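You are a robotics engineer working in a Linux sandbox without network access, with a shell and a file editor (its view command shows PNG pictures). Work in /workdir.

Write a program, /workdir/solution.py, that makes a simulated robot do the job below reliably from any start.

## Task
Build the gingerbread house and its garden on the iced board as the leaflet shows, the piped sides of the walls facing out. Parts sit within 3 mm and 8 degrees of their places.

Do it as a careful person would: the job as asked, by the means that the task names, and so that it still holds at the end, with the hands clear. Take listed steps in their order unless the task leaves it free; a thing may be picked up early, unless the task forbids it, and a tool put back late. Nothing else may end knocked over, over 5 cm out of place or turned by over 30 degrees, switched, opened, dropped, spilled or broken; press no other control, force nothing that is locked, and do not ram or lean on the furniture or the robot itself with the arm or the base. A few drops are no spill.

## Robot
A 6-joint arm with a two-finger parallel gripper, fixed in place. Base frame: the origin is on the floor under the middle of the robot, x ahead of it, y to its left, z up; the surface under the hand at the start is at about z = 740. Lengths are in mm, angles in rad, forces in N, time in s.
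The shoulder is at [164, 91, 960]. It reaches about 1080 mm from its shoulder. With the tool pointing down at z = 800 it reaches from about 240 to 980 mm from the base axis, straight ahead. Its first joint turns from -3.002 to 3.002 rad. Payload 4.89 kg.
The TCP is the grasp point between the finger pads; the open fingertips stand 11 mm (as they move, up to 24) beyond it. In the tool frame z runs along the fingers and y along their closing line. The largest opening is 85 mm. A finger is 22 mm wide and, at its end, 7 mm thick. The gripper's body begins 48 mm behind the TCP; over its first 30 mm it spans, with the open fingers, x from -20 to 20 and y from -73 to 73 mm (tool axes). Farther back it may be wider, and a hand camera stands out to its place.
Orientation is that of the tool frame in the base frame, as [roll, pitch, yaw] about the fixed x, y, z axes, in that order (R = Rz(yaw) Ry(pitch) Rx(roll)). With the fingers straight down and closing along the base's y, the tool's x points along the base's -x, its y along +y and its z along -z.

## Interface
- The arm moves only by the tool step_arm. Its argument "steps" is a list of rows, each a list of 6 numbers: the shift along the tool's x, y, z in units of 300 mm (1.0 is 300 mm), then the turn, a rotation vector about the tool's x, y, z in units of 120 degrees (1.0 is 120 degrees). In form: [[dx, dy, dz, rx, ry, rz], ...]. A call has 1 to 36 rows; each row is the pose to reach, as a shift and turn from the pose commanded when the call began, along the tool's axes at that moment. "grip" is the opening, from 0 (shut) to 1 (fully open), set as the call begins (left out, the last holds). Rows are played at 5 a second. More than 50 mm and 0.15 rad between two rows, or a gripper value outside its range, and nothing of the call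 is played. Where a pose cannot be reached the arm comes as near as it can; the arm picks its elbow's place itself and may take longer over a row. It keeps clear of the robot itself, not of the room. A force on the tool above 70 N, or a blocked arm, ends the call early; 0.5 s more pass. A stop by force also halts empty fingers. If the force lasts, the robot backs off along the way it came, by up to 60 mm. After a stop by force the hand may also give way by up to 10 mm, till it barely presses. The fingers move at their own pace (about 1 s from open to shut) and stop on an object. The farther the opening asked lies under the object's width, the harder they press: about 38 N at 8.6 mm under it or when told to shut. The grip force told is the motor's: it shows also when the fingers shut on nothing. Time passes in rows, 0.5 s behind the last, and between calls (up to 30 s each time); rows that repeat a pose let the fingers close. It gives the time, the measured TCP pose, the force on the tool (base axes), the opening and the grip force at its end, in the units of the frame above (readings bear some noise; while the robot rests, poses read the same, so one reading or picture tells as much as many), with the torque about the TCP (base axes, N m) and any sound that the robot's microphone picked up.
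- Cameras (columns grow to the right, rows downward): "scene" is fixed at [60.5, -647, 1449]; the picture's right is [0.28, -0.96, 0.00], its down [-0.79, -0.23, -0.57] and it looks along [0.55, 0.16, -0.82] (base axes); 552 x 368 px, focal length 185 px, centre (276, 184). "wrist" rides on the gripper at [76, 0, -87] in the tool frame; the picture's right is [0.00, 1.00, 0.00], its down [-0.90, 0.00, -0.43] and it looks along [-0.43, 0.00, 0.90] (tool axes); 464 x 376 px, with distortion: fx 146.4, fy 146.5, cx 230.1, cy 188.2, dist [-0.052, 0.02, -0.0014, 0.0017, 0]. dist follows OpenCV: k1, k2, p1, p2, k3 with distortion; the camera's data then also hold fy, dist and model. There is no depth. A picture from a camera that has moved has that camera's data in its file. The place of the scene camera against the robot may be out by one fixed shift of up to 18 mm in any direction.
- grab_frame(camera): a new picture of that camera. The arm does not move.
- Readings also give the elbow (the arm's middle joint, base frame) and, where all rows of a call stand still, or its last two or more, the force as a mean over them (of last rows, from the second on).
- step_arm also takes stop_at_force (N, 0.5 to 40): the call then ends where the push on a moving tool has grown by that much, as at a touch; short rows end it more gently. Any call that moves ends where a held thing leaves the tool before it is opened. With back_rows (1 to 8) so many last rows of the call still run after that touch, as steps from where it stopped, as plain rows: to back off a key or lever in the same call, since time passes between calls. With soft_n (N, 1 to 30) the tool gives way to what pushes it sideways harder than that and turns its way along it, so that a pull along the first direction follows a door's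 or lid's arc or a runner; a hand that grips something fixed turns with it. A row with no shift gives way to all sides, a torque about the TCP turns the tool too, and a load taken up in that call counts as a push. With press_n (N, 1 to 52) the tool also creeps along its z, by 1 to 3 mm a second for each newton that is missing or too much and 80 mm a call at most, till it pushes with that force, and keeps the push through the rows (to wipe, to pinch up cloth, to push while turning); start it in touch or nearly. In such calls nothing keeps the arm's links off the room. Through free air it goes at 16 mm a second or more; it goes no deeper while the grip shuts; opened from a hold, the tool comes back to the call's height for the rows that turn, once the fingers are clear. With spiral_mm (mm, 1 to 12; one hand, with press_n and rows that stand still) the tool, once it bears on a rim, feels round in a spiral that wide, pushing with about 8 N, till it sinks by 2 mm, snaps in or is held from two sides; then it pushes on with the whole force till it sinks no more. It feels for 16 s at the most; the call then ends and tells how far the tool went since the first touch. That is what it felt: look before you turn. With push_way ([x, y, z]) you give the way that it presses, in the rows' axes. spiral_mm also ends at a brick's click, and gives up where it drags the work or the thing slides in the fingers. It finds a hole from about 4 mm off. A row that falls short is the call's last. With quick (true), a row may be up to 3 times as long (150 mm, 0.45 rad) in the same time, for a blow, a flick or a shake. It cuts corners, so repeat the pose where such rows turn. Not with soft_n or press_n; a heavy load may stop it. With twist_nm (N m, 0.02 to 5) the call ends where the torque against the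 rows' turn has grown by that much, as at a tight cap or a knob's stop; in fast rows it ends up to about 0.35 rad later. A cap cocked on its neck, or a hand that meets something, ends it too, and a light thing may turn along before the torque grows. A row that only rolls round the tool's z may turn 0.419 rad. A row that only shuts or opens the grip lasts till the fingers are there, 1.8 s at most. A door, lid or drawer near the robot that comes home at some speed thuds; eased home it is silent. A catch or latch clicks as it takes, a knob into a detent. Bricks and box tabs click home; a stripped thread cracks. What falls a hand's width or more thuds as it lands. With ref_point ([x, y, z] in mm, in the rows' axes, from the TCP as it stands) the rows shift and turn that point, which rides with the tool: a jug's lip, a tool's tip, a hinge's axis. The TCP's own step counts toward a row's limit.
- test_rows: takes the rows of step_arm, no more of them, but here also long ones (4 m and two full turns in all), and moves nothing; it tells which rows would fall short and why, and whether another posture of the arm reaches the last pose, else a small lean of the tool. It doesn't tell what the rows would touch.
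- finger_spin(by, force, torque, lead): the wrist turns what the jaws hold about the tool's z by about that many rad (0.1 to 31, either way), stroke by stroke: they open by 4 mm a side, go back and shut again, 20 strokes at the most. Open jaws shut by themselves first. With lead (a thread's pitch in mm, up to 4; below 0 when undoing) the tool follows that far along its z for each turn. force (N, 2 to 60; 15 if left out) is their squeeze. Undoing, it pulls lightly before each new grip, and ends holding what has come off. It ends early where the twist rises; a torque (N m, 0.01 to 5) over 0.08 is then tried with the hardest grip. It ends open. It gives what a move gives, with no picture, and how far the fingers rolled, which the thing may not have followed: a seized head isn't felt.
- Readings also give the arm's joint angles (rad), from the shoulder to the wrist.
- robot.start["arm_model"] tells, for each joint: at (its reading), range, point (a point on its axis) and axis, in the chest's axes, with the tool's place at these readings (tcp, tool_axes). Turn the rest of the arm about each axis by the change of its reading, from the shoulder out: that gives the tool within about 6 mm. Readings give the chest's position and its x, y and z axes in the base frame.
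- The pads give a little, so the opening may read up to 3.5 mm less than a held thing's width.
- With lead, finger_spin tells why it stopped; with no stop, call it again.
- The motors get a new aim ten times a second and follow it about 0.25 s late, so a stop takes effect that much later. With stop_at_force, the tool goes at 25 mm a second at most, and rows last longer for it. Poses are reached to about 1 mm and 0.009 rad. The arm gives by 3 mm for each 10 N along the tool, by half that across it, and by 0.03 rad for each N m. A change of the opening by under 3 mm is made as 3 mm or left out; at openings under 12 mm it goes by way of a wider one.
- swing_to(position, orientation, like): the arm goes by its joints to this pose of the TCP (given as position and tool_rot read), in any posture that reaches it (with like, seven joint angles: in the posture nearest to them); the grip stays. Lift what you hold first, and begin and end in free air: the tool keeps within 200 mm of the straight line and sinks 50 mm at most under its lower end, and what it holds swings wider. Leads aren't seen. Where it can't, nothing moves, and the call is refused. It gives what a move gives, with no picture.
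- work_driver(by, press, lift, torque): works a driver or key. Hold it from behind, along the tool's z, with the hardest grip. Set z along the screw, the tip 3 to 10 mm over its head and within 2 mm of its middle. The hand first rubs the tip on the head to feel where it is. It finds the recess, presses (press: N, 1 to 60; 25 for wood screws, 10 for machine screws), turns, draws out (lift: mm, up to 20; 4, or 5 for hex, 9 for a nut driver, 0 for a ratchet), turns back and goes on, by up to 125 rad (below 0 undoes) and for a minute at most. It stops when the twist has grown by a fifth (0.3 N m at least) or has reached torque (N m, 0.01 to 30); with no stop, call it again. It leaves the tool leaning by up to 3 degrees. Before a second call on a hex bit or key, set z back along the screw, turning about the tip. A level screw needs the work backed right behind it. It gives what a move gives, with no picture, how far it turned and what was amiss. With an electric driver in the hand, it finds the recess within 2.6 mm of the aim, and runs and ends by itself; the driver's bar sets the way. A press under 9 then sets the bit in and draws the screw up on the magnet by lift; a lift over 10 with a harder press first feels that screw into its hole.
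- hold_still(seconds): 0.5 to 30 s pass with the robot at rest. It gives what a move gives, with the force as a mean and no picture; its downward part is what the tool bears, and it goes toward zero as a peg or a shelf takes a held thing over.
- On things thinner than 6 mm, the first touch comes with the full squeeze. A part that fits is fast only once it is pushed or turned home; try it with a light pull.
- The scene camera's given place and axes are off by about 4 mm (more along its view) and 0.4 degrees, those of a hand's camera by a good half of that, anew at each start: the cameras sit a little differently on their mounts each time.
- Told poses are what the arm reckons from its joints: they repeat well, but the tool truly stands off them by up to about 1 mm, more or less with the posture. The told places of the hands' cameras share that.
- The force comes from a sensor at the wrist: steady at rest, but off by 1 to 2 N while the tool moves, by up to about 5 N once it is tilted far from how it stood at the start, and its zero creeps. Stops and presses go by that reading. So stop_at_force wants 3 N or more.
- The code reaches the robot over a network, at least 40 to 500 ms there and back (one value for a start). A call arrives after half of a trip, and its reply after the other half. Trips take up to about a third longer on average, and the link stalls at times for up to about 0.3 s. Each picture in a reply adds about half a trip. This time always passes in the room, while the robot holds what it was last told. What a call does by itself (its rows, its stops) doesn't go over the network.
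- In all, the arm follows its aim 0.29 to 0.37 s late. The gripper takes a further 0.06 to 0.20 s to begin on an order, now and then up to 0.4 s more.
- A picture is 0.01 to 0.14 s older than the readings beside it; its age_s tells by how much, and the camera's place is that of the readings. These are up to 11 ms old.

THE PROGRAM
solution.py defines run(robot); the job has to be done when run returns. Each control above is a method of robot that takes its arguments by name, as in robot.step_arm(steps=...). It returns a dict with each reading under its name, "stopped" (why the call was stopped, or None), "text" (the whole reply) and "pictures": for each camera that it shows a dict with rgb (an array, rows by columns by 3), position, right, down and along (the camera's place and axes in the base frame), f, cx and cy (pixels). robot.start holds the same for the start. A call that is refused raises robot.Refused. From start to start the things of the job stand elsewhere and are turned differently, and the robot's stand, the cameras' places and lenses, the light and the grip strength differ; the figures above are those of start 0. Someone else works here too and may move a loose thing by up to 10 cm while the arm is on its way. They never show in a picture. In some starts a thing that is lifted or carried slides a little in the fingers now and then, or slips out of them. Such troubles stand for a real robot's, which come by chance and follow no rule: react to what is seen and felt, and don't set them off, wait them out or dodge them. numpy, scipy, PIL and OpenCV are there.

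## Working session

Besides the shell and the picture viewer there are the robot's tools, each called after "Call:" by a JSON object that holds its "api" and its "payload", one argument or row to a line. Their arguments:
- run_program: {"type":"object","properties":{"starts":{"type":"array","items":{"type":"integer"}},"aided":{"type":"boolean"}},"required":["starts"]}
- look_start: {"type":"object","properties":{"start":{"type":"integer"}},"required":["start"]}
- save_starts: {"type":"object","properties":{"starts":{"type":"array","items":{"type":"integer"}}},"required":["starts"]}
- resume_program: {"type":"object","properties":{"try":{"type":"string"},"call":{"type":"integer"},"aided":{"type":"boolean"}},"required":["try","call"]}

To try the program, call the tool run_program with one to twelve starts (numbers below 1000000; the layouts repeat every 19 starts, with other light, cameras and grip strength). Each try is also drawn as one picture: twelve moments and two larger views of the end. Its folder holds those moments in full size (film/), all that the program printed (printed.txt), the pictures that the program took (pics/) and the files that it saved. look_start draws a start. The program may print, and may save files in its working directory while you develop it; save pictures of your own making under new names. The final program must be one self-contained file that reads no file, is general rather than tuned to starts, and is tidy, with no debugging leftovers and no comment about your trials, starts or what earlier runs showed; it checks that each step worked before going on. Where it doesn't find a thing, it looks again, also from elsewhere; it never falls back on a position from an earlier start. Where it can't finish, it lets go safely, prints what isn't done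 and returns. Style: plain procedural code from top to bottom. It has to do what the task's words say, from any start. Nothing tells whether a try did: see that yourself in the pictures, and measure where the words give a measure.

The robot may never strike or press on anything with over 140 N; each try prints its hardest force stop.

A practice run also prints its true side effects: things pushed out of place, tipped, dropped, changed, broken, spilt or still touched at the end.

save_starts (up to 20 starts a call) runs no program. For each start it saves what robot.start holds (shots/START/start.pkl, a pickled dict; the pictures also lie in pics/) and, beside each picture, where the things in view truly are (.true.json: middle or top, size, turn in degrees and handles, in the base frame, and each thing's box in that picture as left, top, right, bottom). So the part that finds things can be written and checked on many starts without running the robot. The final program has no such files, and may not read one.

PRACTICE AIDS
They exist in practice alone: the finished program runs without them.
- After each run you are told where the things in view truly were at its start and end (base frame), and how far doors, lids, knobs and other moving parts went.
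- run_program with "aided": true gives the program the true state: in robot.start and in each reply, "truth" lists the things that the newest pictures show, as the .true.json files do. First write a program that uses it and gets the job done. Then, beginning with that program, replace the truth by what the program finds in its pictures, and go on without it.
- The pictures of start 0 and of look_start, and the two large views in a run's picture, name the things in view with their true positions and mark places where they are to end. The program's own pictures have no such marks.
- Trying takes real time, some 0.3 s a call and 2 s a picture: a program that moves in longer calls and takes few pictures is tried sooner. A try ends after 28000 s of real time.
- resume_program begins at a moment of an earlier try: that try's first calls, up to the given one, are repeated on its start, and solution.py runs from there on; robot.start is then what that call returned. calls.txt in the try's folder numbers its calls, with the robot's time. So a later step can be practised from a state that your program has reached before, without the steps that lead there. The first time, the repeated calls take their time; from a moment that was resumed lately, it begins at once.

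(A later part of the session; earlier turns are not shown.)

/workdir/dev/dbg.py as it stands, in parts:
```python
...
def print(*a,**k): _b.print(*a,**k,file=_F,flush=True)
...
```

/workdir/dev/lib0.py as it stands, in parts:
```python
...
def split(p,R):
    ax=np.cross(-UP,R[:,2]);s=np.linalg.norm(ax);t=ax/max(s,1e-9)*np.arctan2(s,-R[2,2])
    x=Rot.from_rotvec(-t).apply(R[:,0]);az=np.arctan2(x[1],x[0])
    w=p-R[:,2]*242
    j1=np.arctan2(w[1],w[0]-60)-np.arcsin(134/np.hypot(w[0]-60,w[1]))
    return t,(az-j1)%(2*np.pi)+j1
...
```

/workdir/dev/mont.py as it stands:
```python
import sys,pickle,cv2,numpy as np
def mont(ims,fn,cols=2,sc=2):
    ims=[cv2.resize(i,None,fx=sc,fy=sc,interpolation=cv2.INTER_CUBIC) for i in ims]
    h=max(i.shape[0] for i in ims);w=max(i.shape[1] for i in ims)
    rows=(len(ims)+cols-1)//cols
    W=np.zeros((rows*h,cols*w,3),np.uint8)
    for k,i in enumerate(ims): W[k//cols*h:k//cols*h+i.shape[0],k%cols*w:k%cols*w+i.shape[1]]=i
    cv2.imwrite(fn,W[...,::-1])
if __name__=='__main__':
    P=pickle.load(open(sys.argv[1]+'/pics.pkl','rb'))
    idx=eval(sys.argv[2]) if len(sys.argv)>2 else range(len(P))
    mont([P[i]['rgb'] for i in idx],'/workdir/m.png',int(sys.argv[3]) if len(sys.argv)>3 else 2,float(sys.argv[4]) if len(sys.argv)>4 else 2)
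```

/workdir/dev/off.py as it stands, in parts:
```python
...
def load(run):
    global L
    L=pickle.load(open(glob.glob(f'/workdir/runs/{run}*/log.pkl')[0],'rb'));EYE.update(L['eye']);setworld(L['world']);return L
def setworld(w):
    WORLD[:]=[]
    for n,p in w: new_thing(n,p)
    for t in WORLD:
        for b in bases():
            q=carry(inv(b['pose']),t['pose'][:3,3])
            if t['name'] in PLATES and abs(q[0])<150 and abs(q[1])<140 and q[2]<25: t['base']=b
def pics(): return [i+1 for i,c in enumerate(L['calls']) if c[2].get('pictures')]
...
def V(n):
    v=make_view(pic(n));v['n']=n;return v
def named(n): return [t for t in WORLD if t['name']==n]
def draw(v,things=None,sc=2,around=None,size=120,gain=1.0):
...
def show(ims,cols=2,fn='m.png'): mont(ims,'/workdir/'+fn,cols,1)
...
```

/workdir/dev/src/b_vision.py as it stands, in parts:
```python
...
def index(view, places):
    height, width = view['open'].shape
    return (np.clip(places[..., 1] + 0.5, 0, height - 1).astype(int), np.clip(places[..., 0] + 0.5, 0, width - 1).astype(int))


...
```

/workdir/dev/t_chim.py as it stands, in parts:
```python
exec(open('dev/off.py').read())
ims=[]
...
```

Call:
{"api": "run_program", "payload": {
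  "starts": [190,191,192,193,194,195,196,197,199,200,201,203]
}}

```text
start 190: the program ran to its end; ended at 773 s after 380 calls; force stops 0; side effects: gh chimney broken; gh roof0 broken; gh roof1 broken; picture: runs/019_start190/film.png
truly, at the start (base frame, mm): iced board middle [433.0, -540.0, 750.0], turned -135.0 degrees; biscuit door middle [557.0, -359.0, 769.0], turned -135.0 degrees; ridge biscuit middle [94.0, -732.0, 762.0], turned -135.0 degrees; biscuit chimney middle [513.0, -218.0, 771.0], turned -63.0 degrees; iced snowman middle [239.0, -656.0, 775.0], turned -135.0 degrees; biscuit wall middle [706.0, -288.0, 777.0], turned -135.0 degrees; doorway gable middle [745.0, -334.0, 789.0], turned -135.0 degrees; roof biscuit middle [620.0, -136.0, 764.0], turned -4.0 degrees; forked tree half middle [649.0, -430.0, 779.0], turned -135.0 degrees; pointed tree half middle [607.0, -387.0, 784.0], turned -135.0 degrees; gingerbread man middle [603.0, -313.0, 778.0], turned -135.0 degrees; biscuit fence middle [674.0, -243.0, 763.0], turned -135.0 degrees; pink lollipop middle [445.0, -310.0, 746.0], turned -118.0 degrees; biscuit wall middle [169.0, -805.0, 777.0], turned -135.0 degrees; window gable middle [215.0, -844.0, 789.0], turned -135.0 degrees; roof biscuit middle [49.0, -653.0, 764.0], turned 24.0 degrees
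truly, at the end (base frame, mm): iced board middle [433.0, -540.0, 750.0], turned -135.0 degrees; biscuit door middle [410.0, -542.0, 775.0], turned 135.0 degrees; ridge biscuit middle [470.0, -574.0, 851.0], turned -45.0 degrees; biscuit chimney middle [470.0, -575.0, 872.0], turned -135.0 degrees; iced snowman middle [332.0, -597.0, 781.0], turned -135.0 degrees; biscuit wall middle [496.0, -547.0, 783.0], turned 135.0 degrees; doorway gable middle [441.0, -546.0, 805.0], turned -135.0 degrees; roof biscuit middle [620.0, -136.0, 764.0], turned -4.0 degrees; forked tree half middle [554.0, -504.0, 785.0], turned -135.0 degrees; pointed tree half middle [554.0, -503.0, 800.0], turned 135.0 degrees; gingerbread man middle [455.0, -454.0, 784.0], turned -135.0 degrees; biscuit fence middle [430.0, -401.0, 769.0], turned -136.0 degrees; pink lollipop middle [344.0, -487.0, 775.0], turned -81.0 degrees; biscuit wall middle [442.0, -602.0, 783.0], turned -45.0 degrees; window gable middle [498.0, -603.0, 805.0], turned 45.0 degrees; roof biscuit middle [49.0, -653.0, 764.0], turned 24.0 degrees
roof:lost roof:lost snow:unse
calls 380 real 945 cpu 44

start 191: the program ran to its end; ended at 731 s after 397 calls; force stops 0; side effects: gh roof0 broken; gh roof1 broken; picture: runs/019_start191/film.png
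truly, at the start (base frame, mm): iced board middle [469.0, -504.0, 750.0], turned -135.0 degrees; biscuit door middle [597.0, -324.0, 769.0], turned -139.0 degrees; ridge biscuit middle [117.0, -701.0, 762.0], turned -139.0 degrees; biscuit chimney middle [527.0, -285.0, 771.0], turned -87.0 degrees; iced snowman middle [266.0, -636.0, 775.0], turned -139.0 degrees; biscuit wall middle [750.0, -263.0, 777.0], turned -139.0 degrees; doorway gable middle [786.0, -311.0, 789.0], turned -139.0 degrees; roof biscuit middle [680.0, -130.0, 764.0], turned 160.0 degrees; forked tree half middle [684.0, -400.0, 779.0], turned -139.0 degrees; pointed tree half middle [645.0, -355.0, 784.0], turned -139.0 degrees; gingerbread man middle [646.0, -281.0, 778.0], turned -139.0 degrees; biscuit fence middle [721.0, -215.0, 763.0], turned -139.0 degrees; pink lollipop middle [471.0, -234.0, 746.0], turned 170.0 degrees; biscuit wall middle [186.0, -780.0, 777.0], turned -139.0 degrees; window gable middle [229.0, -822.0, 789.0], turned -139.0 degrees; roof biscuit middle [64.0, -650.0, 764.0], turned -161.0 degrees
truly, at the end (base frame, mm): iced board middle [469.0, -504.0, 750.0], turned -135.0 degrees; biscuit door middle [446.0, -507.0, 775.0], turned 135.0 degrees; ridge biscuit middle [506.0, -539.0, 851.0], turned -45.0 degrees; biscuit chimney middle [506.0, -539.0, 872.0], turned -134.0 degrees; iced snowman middle [369.0, -563.0, 781.0], turned -135.0 degrees; biscuit wall middle [532.0, -512.0, 783.0], turned 135.0 degrees; doorway gable middle [477.0, -511.0, 805.0], turned -135.0 degrees; roof biscuit middle [679.0, -134.0, 764.0], turned 161.0 degrees; forked tree half middle [590.0, -469.0, 785.0], turned -135.0 degrees; pointed tree half middle [590.0, -468.0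, 800.0], turned 135.0 degrees; gingerbread man middle [491.0, -419.0, 784.0], turned -135.0 degrees; biscuit fence middle [466.0, -366.0, 769.0], turned -135.0 degrees; pink lollipop middle [417.0, -416.0, 775.0], turned 118.0 degrees; biscuit wall middle [478.0, -567.0, 783.0], turned -45.0 degrees; window gable middle [534.0, -567.0, 805.0], turned 45.0 degrees; roof biscuit middle [64.0, -650.0, 764.0], turned -161.0 degrees
roof:lost roof:trie snow:unse
calls 397 real 951 cpu 45

start 192: the program ran to its end; ended at 735 s after 391 calls; force stops 0; side effects: gh roof0 broken; picture: runs/019_start192/film.png
truly, at the start (base frame, mm): iced board middle [475.0, -582.0, 750.0], turned -136.0 degrees; biscuit door middle [636.0, -392.0, 769.0], turned -137.0 degrees; ridge biscuit middle [134.0, -789.0, 762.0], turned -132.0 degrees; biscuit chimney middle [591.0, -367.0, 771.0], turned 118.0 degrees; iced snowman middle [274.0, -708.0, 775.0], turned -132.0 degrees; biscuit wall middle [787.0, -326.0, 777.0], turned -137.0 degrees; doorway gable middle [825.0, -373.0, 789.0], turned -137.0 degrees; roof biscuit middle [665.0, -267.0, 764.0], turned -109.0 degrees; forked tree half middle [726.0, -465.0, 779.0], turned -137.0 degrees; pointed tree half middle [685.0, -422.0, 784.0], turned -137.0 degrees; gingerbread man middle [684.0, -347.0, 778.0], turned -137.0 degrees; biscuit fence middle [757.0, -279.0, 763.0], turned -137.0 degrees; biscuit wall middle [212.0, -860.0, 777.0], turned -132.0 degrees; window gable middle [260.0, -896.0, 789.0], turned -132.0 degrees; roof biscuit middle [90.0, -751.0, 764.0], turned -132.0 degrees; forked tree half middle [350.0, -796.0, 779.0], turned -132.0 degrees
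truly, at the end (base frame, mm): iced board middle [475.0, -582.0, 750.0], turned -136.0 degrees; biscuit door middle [451.0, -585.0, 775.0], turned 135.0 degrees; ridge biscuit middle [509.0, -617.0, 851.0], turned -46.0 degrees; biscuit chimney middle [509.0, -618.0, 872.0], turned 44.0 degrees; iced snowman middle [373.0, -638.0, 781.0], turned -136.0 degrees; biscuit wall middle [536.0, -591.0, 783.0], turned 134.0 degrees; doorway gable middle [481.0, -588.0, 805.0], turned -136.0 degrees; roof biscuit middle [672.0, -268.0, 764.0], turned -107.0 degrees; forked tree half middle [595.0, -549.0, 785.0], turned -136.0 degrees; pointed tree half middle [690.0, -427.0, 784.0], turned -137.0 degrees; gingerbread man middle [497.0, -497.0, 784.0], turned -136.0 degrees; biscuit fence middle [474.0, -443.0, 769.0], turned -136.0 degrees; pink lollipop middle [423.0, -490.0, 775.0], turned 74.0 degrees; biscuit wall middle [481.0, -644.0, 783.0], turned -46.0 degrees; window gable middle [537.0, -646.0, 805.0], turned 44.0 degrees; roof biscuit middle [90.0, -751.0, 764.0], turned -132.0 degrees
roof:trie roof:lost poin:DROP snow:unse
calls 391 real 945 cpu 44

start 193: the program ran to its end; ended at 714 s after 356 calls; force stops 0; side effects: gh roof1 broken; picture: runs/019_start193/film.png
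truly, at the start (base frame, mm): iced board middle [426.0, -474.0, 750.0], turned -46.0 degrees; biscuit door middle [555.0, -298.0, 769.0], turned -135.0 degrees; ridge biscuit middle [91.0, -643.0, 762.0], turned -138.0 degrees; biscuit chimney middle [508.0, -213.0, 771.0], turned 49.0 degrees; iced snowman middle [240.0, -577.0, 775.0], turned -138.0 degrees; biscuit wall middle [703.0, -226.0, 777.0], turned -135.0 degrees; doorway gable middle [742.0, -272.0, 789.0], turned -135.0 degrees; roof biscuit middle [586.0, -145.0, 764.0], turned 99.0 degrees; forked tree half middle [647.0, -368.0, 779.0], turned -135.0 degrees; pointed tree half middle [604.0, -326.0, 784.0], turned -135.0 degrees; gingerbread man middle [600.0, -252.0, 778.0], turned -135.0 degrees; biscuit fence middle [671.0, -180.0, 763.0], turned -135.0 degrees; pink lollipop middle [432.0, -249.0, 762.0], turned -34.0 degrees; biscuit wall middle [161.0, -722.0, 777.0], turned -138.0 degrees; window gable middle [205.0, -763.0, 789.0], turned -138.0 degrees; roof biscuit middle [94.0, -540.0, 764.0], turned 135.0 degrees
truly, at the end (base frame, mm): iced board middle [426.0, -474.0, 750.0], turned -46.0 degrees; biscuit door middle [429.0, -497.0, 775.0], turned -136.0 degrees; ridge biscuit middle [461.0, -438.0, 851.0], turned -137.0 degrees; biscuit chimney middle [508.0, -213.0, 771.0], turned 49.0 degrees; iced snowman middle [482.0, -575.0, 781.0], turned -46.0 degrees; biscuit wall middle [488.0, -466.0, 783.0], turned 44.0 degrees; doorway gable middle [432.0, -466.0, 805.0], turned -46.0 degrees; roof biscuit middle [586.0, -145.0, 764.0], turned 99.0 degrees; forked tree half middle [546.0, -511.0, 785.0], turned 134.0 degrees; pointed tree half middle [545.0, -511.0, 800.0],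 turned -136.0 degrees; gingerbread man middle [342.0, -452.0, 784.0], turned 134.0 degrees; biscuit fence middle [288.0, -475.0, 769.0], turned 134.0 degrees; pink lollipop middle [432.0, -249.0, 762.0], turned -34.0 degrees; biscuit wall middle [435.0, -412.0, 783.0], turned -136.0 degrees; window gable middle [490.0, -412.0, 805.0], turned 134.0 degrees; roof biscuit middle [94.0, -540.0, 764.0], turned 135.0 degrees
wind:unse door:unse roof:lost roof:lost chim:none snow:unse man:unse man:unse loll:trie
calls 356 real 994 cpu 116

start 194: the program ran to its end; ended at 730 s after 372 calls; force stops 0; side effects: none; picture: runs/019_start194/film.png
truly, at the start (base frame, mm): iced board middle [457.0, -425.0, 750.0], turned -133.0 degrees; biscuit door middle [625.0, -209.0, 769.0], turned -133.0 degrees; ridge biscuit middle [128.0, -626.0, 762.0], turned -133.0 degrees; biscuit chimney middle [536.0, -157.0, 771.0], turned 32.0 degrees; iced snowman middle [271.0, -548.0, 775.0], turned -133.0 degrees; biscuit wall middle [771.0, -133.0, 777.0], turned -133.0 degrees; doorway gable middle [811.0, -177.0, 789.0], turned -133.0 degrees; roof biscuit middle [624.0, -52.0, 764.0], turned 97.0 degrees; forked tree half middle [720.0, -276.0, 779.0], turned -133.0 degrees; pointed tree half middle [676.0, -236.0, 784.0], turned -133.0 degrees; gingerbread man middle [669.0, -162.0, 778.0], turned -133.0 degrees; biscuit fence middle [737.0, -88.0, 763.0], turned -133.0 degrees; pink lollipop middle [423.0, -192.0, 746.0], turned -58.0 degrees; biscuit wall middle [204.0, -698.0, 777.0], turned -133.0 degrees; window gable middle [251.0, -736.0, 789.0], turned -133.0 degrees; roof biscuit middle [72.0, -560.0, 764.0], turned 68.0 degrees
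truly, at the end (base frame, mm): iced board middle [457.0, -425.0, 750.0], turned -133.0 degrees; biscuit door middle [433.0, -429.0, 775.0], turned 137.0 degrees; ridge biscuit middle [494.0, -458.0, 851.0], turned -44.0 degrees; biscuit chimney middle [493.0, -458.0, 872.0], turned 46.0 degrees; iced snowman middle [358.0, -485.0, 781.0], turned -133.0 degrees; biscuit wall middle [519.0, -431.0, 783.0], turned 137.0 degrees; doorway gable middle [464.0, -431.0, 805.0], turned -134.0 degrees; roof biscuit middle [591.0, -124.0, 764.0], turned 94.0 degrees; forked tree half middle [576.0, -385.0, 785.0], turned -133.0 degrees; pointed tree half middle [576.0, -386.0, 800.0], turned 137.0 degrees; gingerbread man middle [475.0, -339.0, 784.0], turned -133.0 degrees; biscuit fence middle [450.0, -287.0, 769.0], turned -134.0 degrees; pink lollipop middle [366.0, -375.0, 775.0], turned -27.0 degrees; biscuit wall middle [467.0, -486.0, 783.0], turned -43.0 degrees; window gable middle [522.0, -485.0, 805.0], turned 46.0 degrees; roof biscuit middle [467.0, -486.0, 835.0], turned 137.0 degrees
roof:lost snow:unse
calls 372 real 922 cpu 42

start 195: the program ran to its end; ended at 760 s after 368 calls; force stops 0; side effects: gh chimney broken; gh roof0 broken; gh roof1 broken; picture: runs/019_start195/film.png
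truly, at the start (base frame, mm): iced board middle [551.0, -604.0, 750.0], turned -135.0 degrees; biscuit door middle [628.0, -359.0, 769.0], turned -135.0 degrees; ridge biscuit middle [156.0, -742.0, 762.0], turned -135.0 degrees; biscuit chimney middle [540.0, -241.0, 771.0], turned -22.0 degrees; iced snowman middle [301.0, -668.0, 775.0], turned -135.0 degrees; biscuit wall middle [776.0, -288.0, 777.0], turned -135.0 degrees; doorway gable middle [815.0, -334.0, 789.0], turned -135.0 degrees; roof biscuit middle [666.0, -144.0, 764.0], turned -99.0 degrees; forked tree half middle [720.0, -430.0, 779.0], turned -135.0 degrees; pointed tree half middle [677.0, -387.0, 784.0], turned -135.0 degrees; gingerbread man middle [674.0, -313.0, 778.0], turned -135.0 degrees; biscuit fence middle [745.0, -243.0, 763.0], turned -135.0 degrees; pink lollipop middle [758.0, -453.0, 746.0], turned -35.0 degrees; biscuit wall middle [230.0, -817.0, 777.0], turned -135.0 degrees; window gable middle [276.0, -856.0, 789.0], turned -135.0 degrees; roof biscuit middle [69.0, -712.0, 764.0], turned 148.0 degrees
truly, at the end (base frame, mm): iced board middle [551.0, -604.0, 750.0], turned -135.0 degrees; biscuit door middle [528.0, -607.0, 775.0], turned 135.0 degrees; ridge biscuit middle [586.0, -639.0, 851.0], turned -45.0 degrees; biscuit chimney middle [539.0, -241.0, 771.0], turned -22.0 degrees; iced snowman middle [450.0, -661.0, 781.0], turned -135.0 degrees; biscuit wall middle [613.0, -613.0, 783.0], turned 135.0 degrees; doorway gable middle [558.0, -610.0, 805.0], turned -135.0 degrees; roof biscuit middle [666.0, -144.0, 764.0], turned -99.0 degrees; forked tree half middle [671.0, -569.0, 785.0], turned -135.0 degrees; pointed tree half middle [671.0, -569.0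, 800.0], turned 135.0 degrees; gingerbread man middle [573.0, -518.0, 784.0], turned -135.0 degrees; biscuit fence middle [549.0, -465.0, 769.0], turned -136.0 degrees; pink lollipop middle [758.0, -453.0, 746.0], turned -35.0 degrees; biscuit wall middle [559.0, -666.0, 783.0], turned -46.0 degrees; window gable middle [614.0, -667.0, 805.0], turned 45.0 degrees; roof biscuit middle [69.0, -712.0, 764.0], turned 149.0 degrees
roof:lost roof:lost chim:lost snow:unse loll:trie
calls 368 real 1073 cpu 136

start 196: the program ran to its end; ended at 831 s after 391 calls; force stops 0; side effects: none; picture: runs/019_start196/film.png
truly, at the start (base frame, mm): iced board middle [469.0, -363.0, 750.0], turned -135.0 degrees; biscuit door middle [639.0, -161.0, 769.0], turned -126.0 degrees; ridge biscuit middle [120.0, -563.0, 762.0], turned -133.0 degrees; biscuit chimney middle [855.0, -179.0, 751.0], turned 152.0 degrees; iced snowman middle [262.0, -482.0, 775.0], turned -133.0 degrees; biscuit wall middle [775.0, -68.0, 777.0], turned -126.0 degrees; doorway gable middle [820.0, -107.0, 789.0], turned -126.0 degrees; roof biscuit middle [641.0, 45.0, 764.0], turned 1.0 degrees; forked tree half middle [741.0, -216.0, 779.0], turned -126.0 degrees; pointed tree half middle [693.0, -181.0, 784.0], turned -126.0 degrees; gingerbread man middle [677.0, -108.0, 778.0], turned -126.0 degrees; biscuit fence middle [736.0, -27.0, 763.0], turned -126.0 degrees; pink lollipop middle [546.0, -21.0, 746.0], turned -46.0 degrees; biscuit wall middle [198.0, -634.0, 777.0], turned -133.0 degrees; window gable middle [245.0, -671.0, 789.0], turned -133.0 degrees; roof biscuit middle [78.0, -524.0, 764.0], turned -133.0 degrees
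truly, at the end (base frame, mm): iced board middle [469.0, -363.0, 750.0], turned -135.0 degrees; biscuit door middle [445.0, -366.0, 775.0], turned 135.0 degrees; ridge biscuit middle [504.0, -397.0, 851.0], turned -45.0 degrees; biscuit chimney middle [504.0, -397.0, 872.0], turned -135.0 degrees; iced snowman middle [368.0, -420.0, 781.0], turned -135.0 degrees; biscuit wall middle [531.0, -371.0, 783.0], turned 135.0 degrees; doorway gable middle [476.0, -369.0, 805.0], turned -135.0 degrees; roof biscuit middle [532.0, -371.0, 836.0], turned -45.0 degrees; forked tree half middle [589.0, -327.0, 785.0], turned -135.0 degrees; pointed tree half middle [588.0, -327.0, 800.0], turned 135.0 degrees; gingerbread man middle [490.0, -277.0, 784.0], turned -135.0 degrees; biscuit fence middle [465.0, -225.0, 769.0], turned -135.0 degrees; pink lollipop middle [546.0, -21.0, 746.0], turned -46.0 degrees; biscuit wall middle [477.0, -424.0, 783.0], turned -45.0 degrees; window gable middle [532.0, -426.0, 805.0], turned 45.0 degrees; roof biscuit middle [478.0, -424.0, 836.0], turned -45.0 degrees
snow:unse loll:trie
calls 391 real 1196 cpu 142

start 197: the program ran to its end; ended at 746 s after 380 calls; force stops 0; side effects: gh chimney broken; picture: runs/019_start197/film.png
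truly, at the start (base frame, mm): iced board middle [443.0, -522.0, 750.0], turned 138.0 degrees; biscuit door middle [510.0, -304.0, 769.0], turned -142.0 degrees; ridge biscuit middle [88.0, -727.0, 762.0], turned -131.0 degrees; biscuit chimney middle [619.0, -91.0, 771.0], turned -3.0 degrees; iced snowman middle [228.0, -644.0, 775.0], turned -131.0 degrees; biscuit wall middle [666.0, -251.0, 777.0], turned -142.0 degrees; doorway gable middle [699.0, -302.0, 789.0], turned -142.0 degrees; roof biscuit middle [520.0, -144.0, 764.0], turned -75.0 degrees; forked tree half middle [593.0, -385.0, 779.0], turned -142.0 degrees; pointed tree half middle [556.0, -338.0, 784.0], turned -142.0 degrees; gingerbread man middle [561.0, -264.0, 778.0], turned -142.0 degrees; biscuit fence middle [640.0, -202.0, 763.0], turned -142.0 degrees; biscuit wall middle [167.0, -797.0, 777.0], turned -131.0 degrees; window gable middle [215.0, -833.0, 789.0], turned -131.0 degrees; roof biscuit middle [-5.0, -666.0, 761.0], turned -129.0 degrees; forked tree half middle [305.0, -732.0, 779.0], turned -131.0 degrees
truly, at the end (base frame, mm): iced board middle [443.0, -522.0, 750.0], turned 138.0 degrees; biscuit door middle [437.0, -498.0, 775.0], turned -132.0 degrees; ridge biscuit middle [409.0, -559.0, 851.0], turned -132.0 degrees; biscuit chimney middle [621.0, -92.0, 771.0], turned -3.0 degrees; iced snowman middle [379.0, -425.0, 781.0], turned -42.0 degrees; biscuit wall middle [438.0, -584.0, 783.0], turned 48.0 degrees; doorway gable middle [436.0, -530.0, 805.0], turned 138.0 degrees; roof biscuit middle [520.0, -144.0, 764.0], turned -75.0 degrees; forked tree half middle [485.0, -639.0, 785.0], turned 138.0 degrees; pointed tree half middle [485.0, -638.0, 800.0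], turned -132.0 degrees; gingerbread man middle [426.0, -447.0, 784.0], turned 138.0 degrees; biscuit fence middle [438.0, -383.0, 769.0], turned 138.0 degrees; pink lollipop middle [490.0, -430.0, 775.0], turned -164.0 degrees; biscuit wall middle [380.0, -533.0, 783.0], turned -132.0 degrees; window gable middle [382.0, -588.0, 805.0], turned -42.0 degrees; roof biscuit middle [-5.0, -666.0, 761.0], turned -130.0 degrees
roof:trie roof:trie chim:lost snow:unse
calls 380 real 992 cpu 60

start 199: the program ran to its end; ended at 764 s after 393 calls; force stops 0; side effects: gh chimney broken; gh roof0 broken; picture: runs/019_start199/film.png
truly, at the start (base frame, mm): iced board middle [599.0, -533.0, 750.0], turned -50.0 degrees; biscuit door middle [669.0, -328.0, 769.0], turned -137.0 degrees; ridge biscuit middle [229.0, -710.0, 762.0], turned -131.0 degrees; biscuit chimney middle [737.0, -228.0, 771.0], turned -145.0 degrees; iced snowman middle [369.0, -626.0, 775.0], turned -131.0 degrees; biscuit wall middle [820.0, -263.0, 777.0], turned -137.0 degrees; doorway gable middle [857.0, -310.0, 789.0], turned -137.0 degrees; roof biscuit middle [783.0, -108.0, 764.0], turned 94.0 degrees; forked tree half middle [758.0, -402.0, 779.0], turned -137.0 degrees; pointed tree half middle [718.0, -358.0, 784.0], turned -137.0 degrees; gingerbread man middle [717.0, -284.0, 778.0], turned -137.0 degrees; biscuit fence middle [790.0, -216.0, 763.0], turned -137.0 degrees; pink lollipop middle [605.0, -237.0, 769.0], turned -137.0 degrees; biscuit wall middle [308.0, -779.0, 777.0], turned -131.0 degrees; window gable middle [356.0, -815.0, 789.0], turned -131.0 degrees; roof biscuit middle [186.0, -671.0, 764.0], turned -131.0 degrees
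truly, at the end (base frame, mm): iced board middle [599.0, -533.0, 750.0], turned -50.0 degrees; biscuit door middle [601.0, -557.0, 775.0], turned -140.0 degrees; ridge biscuit middle [637.0, -500.0, 851.0], turned -140.0 degrees; biscuit chimney middle [736.0, -229.0, 771.0], turned -147.0 degrees; iced snowman middle [648.0, -638.0, 781.0], turned -50.0 degrees; biscuit wall middle [662.0, -529.0, 783.0], turned 40.0 degrees; doorway gable middle [606.0, -527.0, 805.0], turned -50.0 degrees; roof biscuit middle [784.0, -108.0, 764.0], turned 94.0 degrees; forked tree half middle [716.0, -578.0, 785.0], turned 130.0 degrees; pointed tree half middle [715.0, -577.0, 800.0], turned -140.0 degrees; gingerbread man middle [516.0, -505.0, 784.0], turned 130.0 degrees; biscuit fence middle [462.0, -525.0, 769.0], turned 130.0 degrees; pink lollipop middle [506.0, -580.0, 775.0], turned -167.0 degrees; biscuit wall middle [612.0, -471.0, 783.0], turned -140.0 degrees; window gable middle [667.0, -475.0, 805.0], turned 130.0 degrees; roof biscuit middle [186.0, -672.0, 764.0], turned -131.0 degrees
roof:lost roof:lost chim:trie snow:unse
calls 393 real 986 cpu 61

start 200: the program ran to its end; ended at 817 s after 367 calls; force stops 0; side effects: gh roof1 broken; picture: runs/019_start200/film.png
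truly, at the start (base frame, mm): iced board middle [618.0, -501.0, 750.0], turned 129.0 degrees; biscuit door middle [658.0, -249.0, 769.0], turned -134.0 degrees; ridge biscuit middle [218.0, -630.0, 762.0], turned -129.0 degrees; biscuit chimney middle [750.0, -57.0, 771.0], turned 59.0 degrees; iced snowman middle [354.0, -540.0, 775.0], turned -129.0 degrees; biscuit wall middle [806.0, -176.0, 777.0], turned -134.0 degrees; doorway gable middle [845.0, -221.0, 789.0], turned -134.0 degrees; roof biscuit middle [646.0, -49.0, 764.0], turned -114.0 degrees; forked tree half middle [752.0, -318.0, 779.0], turned -134.0 degrees; pointed tree half middle [708.0, -277.0, 784.0], turned -134.0 degrees; gingerbread man middle [704.0, -203.0, 778.0], turned -134.0 degrees; biscuit fence middle [773.0, -131.0, 763.0], turned -134.0 degrees; pink lollipop middle [528.0, -162.0, 746.0], turned 152.0 degrees; biscuit wall middle [300.0, -696.0, 777.0], turned -129.0 degrees; window gable middle [350.0, -729.0, 789.0], turned -129.0 degrees; roof biscuit middle [145.0, -576.0, 764.0], turned -117.0 degrees
truly, at the end (base frame, mm): iced board middle [619.0, -500.0, 750.0], turned 129.0 degrees; biscuit door middle [617.0, -477.0, 775.0], turned -141.0 degrees; ridge biscuit middle [574.0, -537.0, 816.0], turned -142.0 degrees; biscuit chimney middle [638.0, -483.0, 769.0], turned -51.0 degrees; iced snowman middle [572.0, -395.0, 781.0], turned -51.0 degrees; biscuit wall middle [783.0, -246.0, 774.0], turned -133.0 degrees; doorway gable middle [848.0, -224.0, 789.0], turned -134.0 degrees; roof biscuit middle [646.0, -49.0, 764.0], turned -114.0 degrees; forked tree half middle [641.0, -624.0, 785.0], turned 129.0 degrees; pointed tree half middle [641.0, -625.0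, 800.0], turned -141.0 degrees; gingerbread man middle [614.0, -423.0, 784.0], turned 129.0 degrees; biscuit fence middle [637.0, -364.0, 769.0], turned 129.0 degrees; pink lollipop middle [528.0, -162.0, 746.0], turned 152.0 degrees; biscuit wall middle [557.0, -503.0, 783.0], turned -141.0 degrees; window gable middle [543.0, -561.0, 805.0], turned -62.0 degrees; roof biscuit middle [142.0, -575.0, 764.0], turned -117.0 degrees
wall:DROP door:trie roof:lost roof:lost ridg:unse chim:unse fork:unse snow:unse loll:trie
calls 367 real 1243 cpu 134

start 201: the program ran to its end; ended at 805 s after 379 calls; force stops 0; side effects: none; picture: runs/019_start201/film.png
truly, at the start (base frame, mm): iced board middle [513.0, -407.0, 750.0], turned -131.0 degrees; biscuit door middle [634.0, -212.0, 769.0], turned -133.0 degrees; ridge biscuit middle [170.0, -621.0, 762.0], turned -131.0 degrees; biscuit chimney middle [535.0, -140.0, 771.0], turned -44.0 degrees; iced snowman middle [310.0, -538.0, 775.0], turned -131.0 degrees; biscuit wall middle [780.0, -137.0, 777.0], turned -133.0 degrees; doorway gable middle [820.0, -182.0, 789.0], turned -133.0 degrees; roof biscuit middle [651.0, -71.0, 764.0], turned 39.0 degrees; forked tree half middle [728.0, -280.0, 779.0], turned -133.0 degrees; pointed tree half middle [684.0, -239.0, 784.0], turned -133.0 degrees; gingerbread man middle [678.0, -165.0, 778.0], turned -133.0 degrees; biscuit fence middle [747.0, -92.0, 763.0], turned -133.0 degrees; pink lollipop middle [525.0, -88.0, 746.0], turned -41.0 degrees; biscuit wall middle [249.0, -690.0, 777.0], turned -131.0 degrees; window gable middle [298.0, -726.0, 789.0], turned -131.0 degrees; roof biscuit middle [133.0, -527.0, 764.0], turned 138.0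 degrees
truly, at the end (base frame, mm): iced board middle [513.0, -408.0, 750.0], turned -131.0 degrees; biscuit door middle [490.0, -413.0, 775.0], turned 139.0 degrees; ridge biscuit middle [550.0, -440.0, 852.0], turned -41.0 degrees; biscuit chimney middle [549.0, -439.0, 873.0], turned -131.0 degrees; iced snowman middle [415.0, -472.0, 781.0], turned -131.0 degrees; biscuit wall middle [575.0, -412.0, 783.0], turned 139.0 degrees; doorway gable middle [519.0, -414.0, 805.0], turned -131.0 degrees; roof biscuit middle [574.0, -411.0, 836.0], turned -41.0 degrees; forked tree half middle [630.0, -364.0, 785.0], turned -131.0 degrees; pointed tree half middle [630.0, -363.0, 800.0], turned 139.0 degrees; gingerbread man middle [528.0, -321.0, 784.0], turned -131.0 degrees; biscuit fence middle [500.0, -271.0, 769.0], turned -131.0 degrees; pink lollipop middle [525.0, -88.0, 746.0], turned -41.0 degrees; biscuit wall middle [525.0, -469.0, 783.0], turned -41.0 degrees; window gable middle [580.0, -467.0, 805.0], turned 49.0 degrees; roof biscuit middle [525.0, -469.0, 836.0], turned 139.0 degrees
snow:unse loll:unse loll:trie
calls 379 real 1246 cpu 140

start 203: the program ran to its end; ended at 774 s after 377 calls; force stops 0; side effects: none; picture: runs/019_start203/film.png
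truly, at the start (base frame, mm): iced board middle [469.0, -433.0, 750.0], turned -135.0 degrees; biscuit door middle [596.0, -240.0, 769.0], turned -131.0 degrees; ridge biscuit middle [125.0, -610.0, 762.0], turned -135.0 degrees; biscuit chimney middle [725.0, -390.0, 750.0], turned 179.0 degrees; iced snowman middle [269.0, -535.0, 775.0], turned -135.0 degrees; biscuit wall middle [739.0, -159.0, 777.0], turned -131.0 degrees; doorway gable middle [781.0, -202.0, 789.0], turned -131.0 degrees; roof biscuit middle [565.0, -155.0, 764.0], turned 49.0 degrees; forked tree half middle [693.0, -304.0, 779.0], turned -131.0 degrees; pointed tree half middle [647.0, -265.0, 784.0], turned -131.0 degrees; gingerbread man middle [639.0, -191.0, 778.0], turned -131.0 degrees; biscuit fence middle [704.0, -115.0, 763.0], turned -131.0 degrees; pink lollipop middle [706.0, -23.0, 753.0], turned 97.0 degrees; biscuit wall middle [199.0, -684.0, 777.0], turned -135.0 degrees; window gable middle [245.0, -723.0, 789.0], turned -135.0 degrees; roof biscuit middle [83.0, -569.0, 764.0], turned -135.0 degrees
truly, at the end (base frame, mm): iced board middle [469.0, -433.0, 750.0], turned -135.0 degrees; biscuit door middle [446.0, -437.0, 775.0], turned 135.0 degrees; ridge biscuit middle [504.0, -469.0, 851.0], turned -45.0 degrees; biscuit chimney middle [504.0, -469.0, 872.0], turned -135.0 degrees; iced snowman middle [368.0, -491.0, 781.0], turned -135.0 degrees; biscuit wall middle [531.0, -442.0, 783.0], turned 135.0 degrees; doorway gable middle [476.0, -440.0, 805.0], turned -135.0 degrees; roof biscuit middle [477.0, -495.0, 836.0], turned -45.0 degrees; forked tree half middle [589.0, -398.0, 785.0], turned -135.0 degrees; pointed tree half middle [589.0, -398.0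, 800.0], turned 135.0 degrees; gingerbread man middle [490.0, -348.0, 784.0], turned -135.0 degrees; biscuit fence middle [465.0, -295.0, 769.0], turned -135.0 degrees; pink lollipop middle [706.0, -23.0, 753.0], turned 97.0 degrees; roof biscuit middle [531.0, -442.0, 836.0], turned -45.0 degrees; forked tree half middle [433.0, -553.0, 785.0], turned -135.0 degrees; pointed tree half middle [433.0, -554.0, 800.0], turned -45.0 degrees
snow:unse loll:trie
calls 377 real 1187 cpu 137
```

```bash
cd /workdir; cat > t1.py <<'E'
import glob,pickle,re,numpy as np
for d in sorted(glob.glob('runs/019_*')):
    L=pickle.load(open(d+'/log.pkl','rb'));txt=open(d+'/log.txt').read().split('\n')
    out=[];ff=[]
    for i,l in enumerate(txt):
        if l.startswith('gripview'):
            n=int(l.split()[1]);name=re.match(r'gripped (\D+)',txt[i+1])[1].strip();r=L['calls'][n-2][2];r2=L['calls'][n][2]
            if name in('roof','chimney'): out.append('%s o%.1f f%.0f fz%.0f >o%.1f f%.0f'%(name[:2],r['opening'],r['finger_force'],r['force'][2],r2['opening'],r2['finger_force']))
            else: ff.append((r['opening'],r['finger_force']))
    print(d[-3:],np.median(ff,0),' | '.join(out))
E
python t1.py; grep -h -B1 -A1 "^DROP" runs/019_*/log.txt | cut -c1-200; grep -c "spiral" runs/019_*/log.txt | tr '\n' ' '; grep "NOT SEATED" runs/019_*/log.txt
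```

```text
190 [ 4.8 35.3] ro o56.8 f33 fz6 >o75.2 f0 | ro o60.0 f31 fz4 >o75.2 f0 | ch o17.9 f38 fz1 >o17.6 f38
191 [ 5.2 27.1] ro o59.2 f26 fz5 >o75.2 f0 | ro o60.1 f24 fz5 >o75.2 f0 | ro o58.8 f26 fz3 >o74.8 f0 | ro o58.4 f26 fz3 >o75.6 f0 | ch o20.0 f29 fz1 >o20.0 f29
192 [ 5.2 26.4] ro o60.3 f23 fz4 >o75.6 f0 | ro o59.2 f23 fz1 >o75.6 f0 | ro o58.4 f25 fz3 >o75.2 f0 | ro o57.5 f26 fz3 >o75.6 f0 | ch o18.8 f27 fz0 >o18.8 f28
193 [ 4.4  37.95] ro o56.5 f40 fz6 >o74.8 f0
194 [ 5.8 24.3] ro o62.1 f21 fz3 >o62.1 f21 | ch o19.8 f26 fz1 >o19.8 f26
195 [ 4.55 36.1 ] ro o54.0 f30 fz6 >o75.1 f0 | ro o55.9 f32 fz6 >o74.9 f0 | ch o15.6 f39 fz1 >o31.2 f0
196 [ 5.35 23.4 ] ro o64.4 f24 fz1 >o64.4 f24 | ro o62.9 f21 fz4 >o62.9 f21 | ch o19.2 f25 fz1 >o19.2 f25 | ch o19.2 f25 fz1 >o19.2 f25
197 [ 4.4 38.9] ch o16.7 f42 fz1 >o30.8 f0 | ch o16.0 f41 fz1 >o30.8 f0
199 [ 4.3  36.95] ro o59.3 f32 fz3 >o75.3 f0 | ch o15.6 f39 fz1 >o31.2 f0 | ch o14.8 f40 fz0 >o31.6 f0 | ch o14.8 f39 fz0 >o31.6 f0
200 [ 5.  28.7] ro o60.5 f24 fz4 >o74.9 f0 | ro o58.0 f27 fz3 >o75.2 f0 | ch o18.7 f31 fz1 >o18.7 f31
201 [ 5.2 27.8] ro o63.2 f26 fz4 >o63.2 f24 | ro o62.8 f25 fz3 >o62.4 f25 | ch o19.2 f30 fz1 >o18.9 f29
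203 [ 5.4 24.2] ro o62.6 f22 fz1 >o62.6 f22 | ro o64.4 f25 fz0 >o64.4 f25 | ch o20.3 f26 fz1 >o20.3 f25
  ! 268 stopped in row 5: the held thing left the tool; the commanded pose is now the measured one []
DROP pointed tree 0.0 [ 668.5 -443.6  859.8] [ 668.57 -443.72  773.21] from [ 684.88 -421.39  744.01] to [ 594.1  -547.23  760.  ]
dropviews [270, 272]
--
  ! 67 stopped in row 10: the held thing left the tool; the commanded pose is now the measured one ['heard: thud']
DROP wall 0.0 [ 753.3 -275.4  906. ] [ 753.08 -275.17  845.81] from [ 806.09 -176.17  744.01] to [ 602.46 -561.48  750.  ]
dropviews [69, 71]
runs/019_start190/log.txt:0 runs/019_start191/log.txt:1 runs/019_start192/log.txt:0 runs/019_start193/log.txt:1 runs/019_start194/log.txt:0 runs/019_start195/log.txt:0 runs/019_start196/log.txt:0 runs/019_start197/log.txt:1 runs/019_start199/log.txt:0 runs/019_start200/log.txt:2 runs/019_start201/log.txt:3 runs/019_start203/log.txt:0 runs/019_start196/log.txt:NOT SEATED wall
runs/019_start196/log.txt:NOT SEATED doorway gable
runs/019_start196/log.txt:NOT SEATED fence
runs/019_start200/log.txt:NOT SEATED door
runs/019_start200/log.txt:NOT SEATED forked tree
runs/019_start201/log.txt:NOT SEATED ridge
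runs/019_start201/log.txt:NOT SEATED forked tree
runs/019_start201/log.txt:NOT SEATED lollipop
runs/019_start201/log.txt:NOT SEATED fence
```

```bash
cd /workdir; grep -A22 "===== roof" runs/019_start190/log.txt | cut -c1-150 | head -24; cat > t1.py <<'E'
exec(open('dev/off.py').read())
import re
ims=[]
for run in ('019_start190','019_start191','019_start201','019_start199'):
  load(run);txt=open(f'runs/{run}/log.txt').read().split('\n');seen=set()
  for i,l in enumerate(txt):
    if l.startswith('gripview'):
      n=int(l.split()[1]);name=re.match(r'gripped (\D+)',txt[i+1])[1].strip()
      if name in ('roof','chimney') and name not in seen and (name=='roof')!=(run=='019_start199'):
        seen.add(name)
        ps=pics();k=ps.index(n)
        for m in (ps[k-1],n,ps[k+2]):
          f=[f for f in L['fits'] if f['name']==name and ps[k-1] in f['views']]
          f=max(f,key=lambda f:f['share'])
          setworld(f['world']);t=[t for t in named(name) if np.allclose(t['pose'],f['pose'])]
          ims.append(draw(V(m),t,sc=2.5,around=f['pose'][:3,3],size=170,gain=1.3))
show(ims[:3]+ims[3:6]+ims[7:8]+ims[10:12],3)
E
python t1.py
```

```text
===== roof
   fit roof [130, 132] share 0.61 d [-0.  -0.1  0.   0.6  0.1  0.1] (49.6,-653.7,754.0 yaw -156.0 tilt 0.6)
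   fit roof [130, 132] share 0.61 d [-0.  0. -0.  0.  0.  0.] (49.6,-653.7,754.0 yaw -156.0 tilt 0.0)
plan (np.float64(5.6), '(49.6,-653.7,772.9 yaw 24.0 tilt 180.0)', '(439.5,-604.5,842.9 yaw -45.2 tilt 140.0)')
gripview 136
gripped roof 56.8 [ 0.45 -0.11 -2.33  0.    0.    0.  ] [0.4 1.3 5.5]
   fit roof [140, 142] share 0.24 d [ 0.1  0.2  0.2 -0.2 -0.1 -0.1] (49.7,-653.9,754.2 yaw -156.1 tilt 0.2)
   fit roof [140, 142] share 0.25 d [ 0.   0.1  0.  -0.  -0.  -0.1] (49.7,-654.0,754.0 yaw -156.2 tilt 0.0)
===== roof
   fit roof [144, 146] share 0.64 d [-0.1  0.2  0.6  0.4 -0.5 -0. ] (621.2,-136.2,754.6 yaw -4.4 tilt 0.6)
   fit roof [144, 146] share 0.63 d [ 0.1  0.1  0.   0.  -0.   0.1] (621.3,-136.2,754.0 yaw -4.3 tilt 0.0)
plan (np.float64(5.5), '(621.3,-136.2,772.9 yaw 175.7 tilt 180.0)', '(499.2,-545.3,842.9 yaw 134.8 tilt 140.0)')
gripview 150
gripped roof 60.0 [ 0.2  -0.06 -1.53 -0.   -0.   -0.  ] [0.  0.5 4.2]
   fit roof [154, 156] share 0.47 d [-0.  -1.7  0.4  0.1 -0.3  0.1] (621.2,-137.8,754.4 yaw -4.2 tilt 0.3)
   fit roof [154, 156] share 0.45 d [ 0.1 -0.1  0.   0.  -0.   0. ] (621.3,-137.9,754.0 yaw -4.2 tilt 0.0)
===== ridge
   fit grey rack [158] share 0.68 d [ 0.5  0.3 -0.   0.  -0.  -0.1] (169.2,-728.2,740.0 yaw -134.8 tilt 0.0)
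   fit ridge [158] share 0.66 d [ 0.  -0.1 -0.   0.1 -0.  -0. ] (95.0,-732.0,744.0 yaw -134.8 tilt 0.1)
plan (np.float64(1.1), '(94.9,-731.9,791.9 yaw 45.2 tilt 179.9)', '(469.4,-574.9,880.4 yaw 134.8 tilt 180.0)')
gripview 162
gripped ridge 4.8 [ 0.09  0.1  -0.07 -0.01  0.    0.  ] [0.4 0.2 0. ]
held ridge 165 4.8 [[-1.0, 0.0, 0.002, -0.1872], [0.0, 1.0, 0.0, -0.0], [-0.002, 0.0, -1.0, 48.0005], [0.0, 0.0, 0.0, 1.0]]
   fit board [165] share 0.94 d [-0.2  0.4 -0.   0.   0.   0.1] (434.5,-539.6,740.0 yaw -135.1 tilt 0.0)
```

View /workdir/m.png

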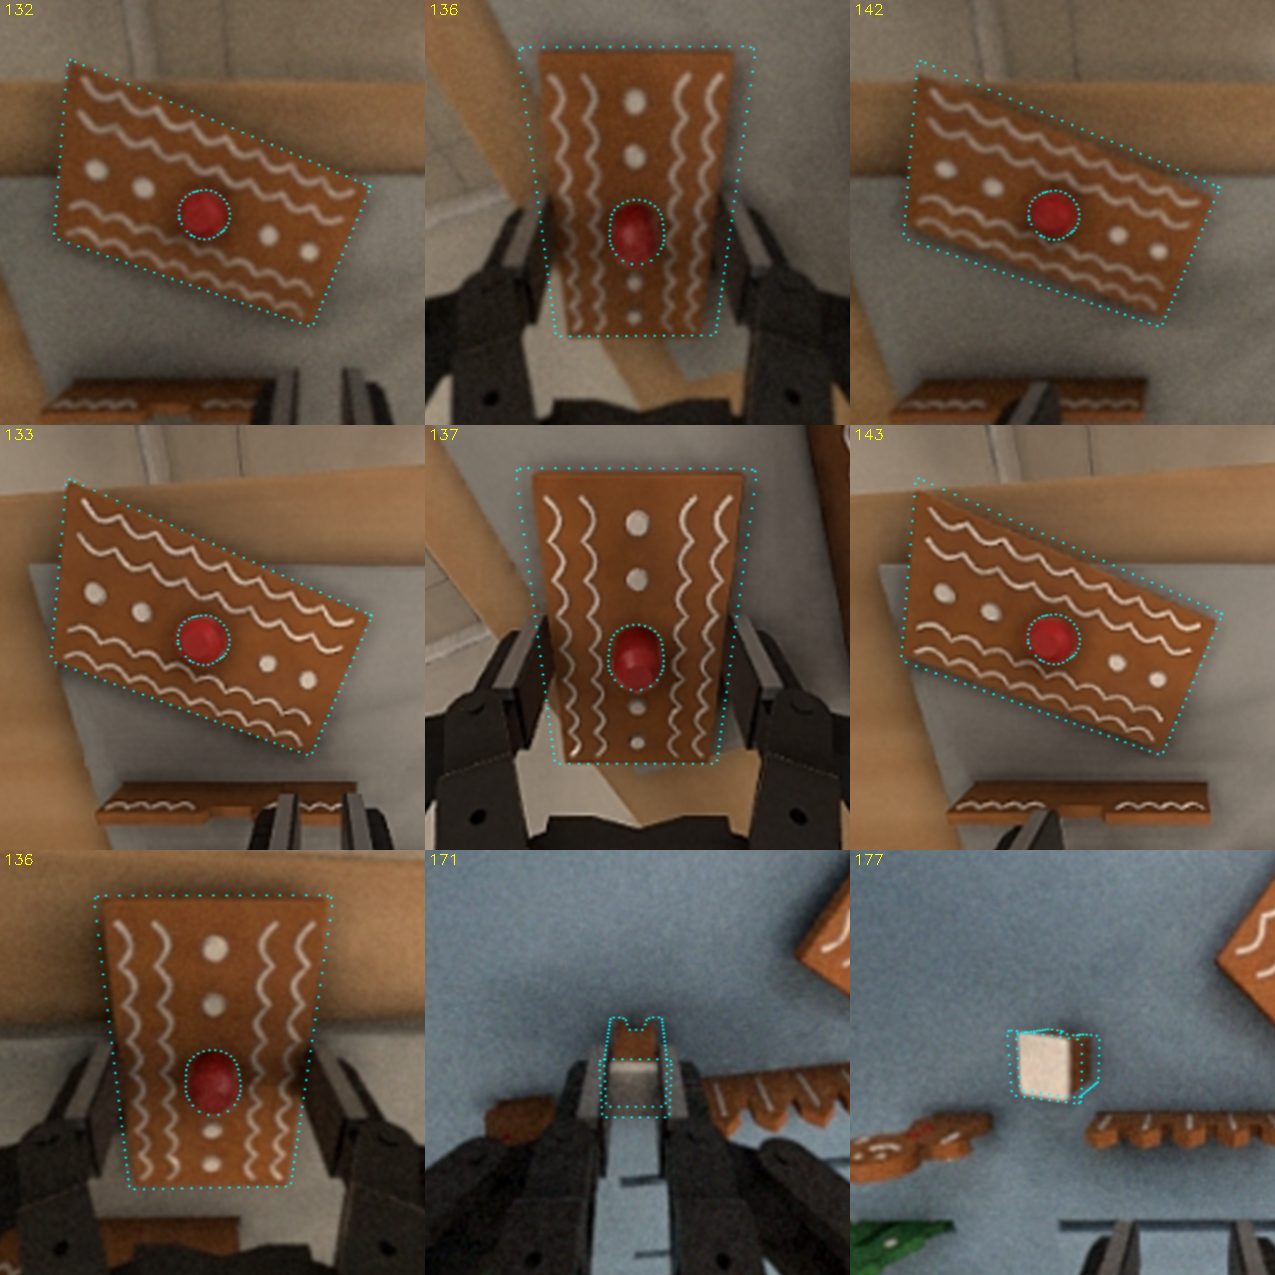

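```bash
cd /workdir
cat > t1.py <<'E'
exec(open('dev/off.py').read())
ims=[]
for run,ns in (('019_start192',(270,272)),('019_start200',(69,71))):
  load(run)
  for n in ns: ims.append(draw(V(n),[],sc=1.4,gain=1.3)[:420])
show(ims,2)
E
python t1.py; grep -h -B14 -A3 "NOT SEATED" runs/019_start201/log.txt runs/019_start196/log.txt| grep "lower\|spiral\|SEATED\|gripped" | cut -c1-110
```

```text
gripped ridge 5.2 [-0.17 -0.03 -0.06  0.   -0.    0.  ] [-0.1 -0.7  0.6]
  lower 19.0 [ 0.27  0.41 -0.5  -0.    0.    0.  ] [ 0.2  0.1 -0.1]
  lower 13.5 [ 0.12  0.54 -0.3  -0.    0.    0.  ] [-0.2  0.1  0.3]
  lower 8.5 [ 0.2   0.48 -0.6  -0.    0.    0.  ] [0.2 0.4 0.1]
  lower 3 [ 0.04  0.61 -1.2  -0.    0.    0.  ] [0.2 0.5 2.3]
  lower -0.8 [-0.39 -0.34 -2.7  -0.    0.    0.  ] [0.3 1.3 6.4]
NOT SEATED ridge
SEATED chimney
gripped forked tree 5.2 [ 0.06  0.41 -0.36  0.   -0.    0.  ] [-0.1 -0.7  0.5]
  lower 11.5 [-0.03 -0.68  0.2   0.    0.    0.  ] [ 0.2 -0.2  0. ]
  lower 6 [-0.17 -0.97 -4.7   0.    0.    0.  ] [-0.3  1.7 10.1]
  spiral [ 484.  -528.7  825.1] [0.8 0.  7.1]
NOT SEATED forked tree
gripped lollipop 17.6 [-0.02  0.06 -0.11  0.   -0.    0.  ] [ 0.5  1.6 -1.2]
  lower 11.5 [-0.2  -0.24  0.59 -0.   -0.   -0.  ] [-0.1 -0.1 -0.1]
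  lower 6 [ 2.09 -0.3  -1.66 -0.    0.    0.  ] [-0.6  0.5  7. ]
  spiral [ 422.8 -346.4  803.3] [ 3.1 -2.   5.1]
  lower -0.8 [ 2.37  1.2  -1.79 -0.    0.01 -0.  ] [-2.  -0.5 13.2]
NOT SEATED lollipop
SEATED fence
gripped fence 5.2 [ 0.12 -0.12  0.24  0.    0.    0.  ] [ 0.2  0.  -0.1]
  lower 11.5 [-0.07  0.12  0.2   0.   -0.   -0.  ] [-0.3 -0.3 -0.3]
  lower 6 [-0.16  0.33 -0.3   0.   -0.   -0.  ] [-0.4 -0.2  0.2]
  lower -0.8 [ 0.39  0.65 -4.8  -0.   -0.01 -0.  ] [-0.4  3.1 12.8]
NOT SEATED fence
gripped wall 5.5 [ 0.27  0.09 -0.26 -0.   -0.   -0.  ] [-0.1 -0.5  0.9]
  lower 11.5 [-0.09  0.41 -0.4  -0.   -0.    0.  ] [-0.6  0.5  0.8]
  lower 6 [-0.09  0.41 -0.8  -0.    0.    0.  ] [ 0.  -0.3  2.9]
  lower -0.8 [-0.18  0.34 -7.3  -0.   -0.    0.  ] [-1.9  3.2 18. ]
NOT SEATED wall
gripped doorway gable 5.2 [-0.1   0.22  0.14 -0.   -0.   -0.  ] [-0.2 -0.3  0.9]
  lower 57.5 [-0.61  0.06 -0.1   0.    0.   -0.  ] [0.2 0.2 0.7]
  lower 52 [-0.68 -0.01 -0.2   0.    0.   -0.  ] [ 0.3 -0.5  0.6]
  lower 29.5 [ 0.02 -0.15  0.4   0.    0.   -0.  ] [ 0.4 -0.9  0.3]
  lower 24 [-0.12 -0.01  0.5   0.    0.   -0.  ] [ 0.1 -0.4  0.1]
  lower -0.8 [-0.19  1.05 -6.7   0.    0.   -0.  ] [-1.3  2.  17.5]
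NOT SEATED doorway gable
SEATED fence
gripped fence 5.2 [-0.01  0.39 -0.46  0.   -0.   -0.  ] [-0.8 -0.4  0.3]
  lower 11.5 [ 0.01 -0.16 -0.3  -0.    0.   -0.  ] [-0.7 -0.1  0. ]
  lower 6 [ 0.15 -0.02 -0.5  -0.    0.   -0.  ] [-0.1 -0.6  0. ]
  lower -0.8 [-0.91  0.48 -3.5  -0.    0.   -0.  ] [-2.3 -1.2  9.2]
NOT SEATED fence
```

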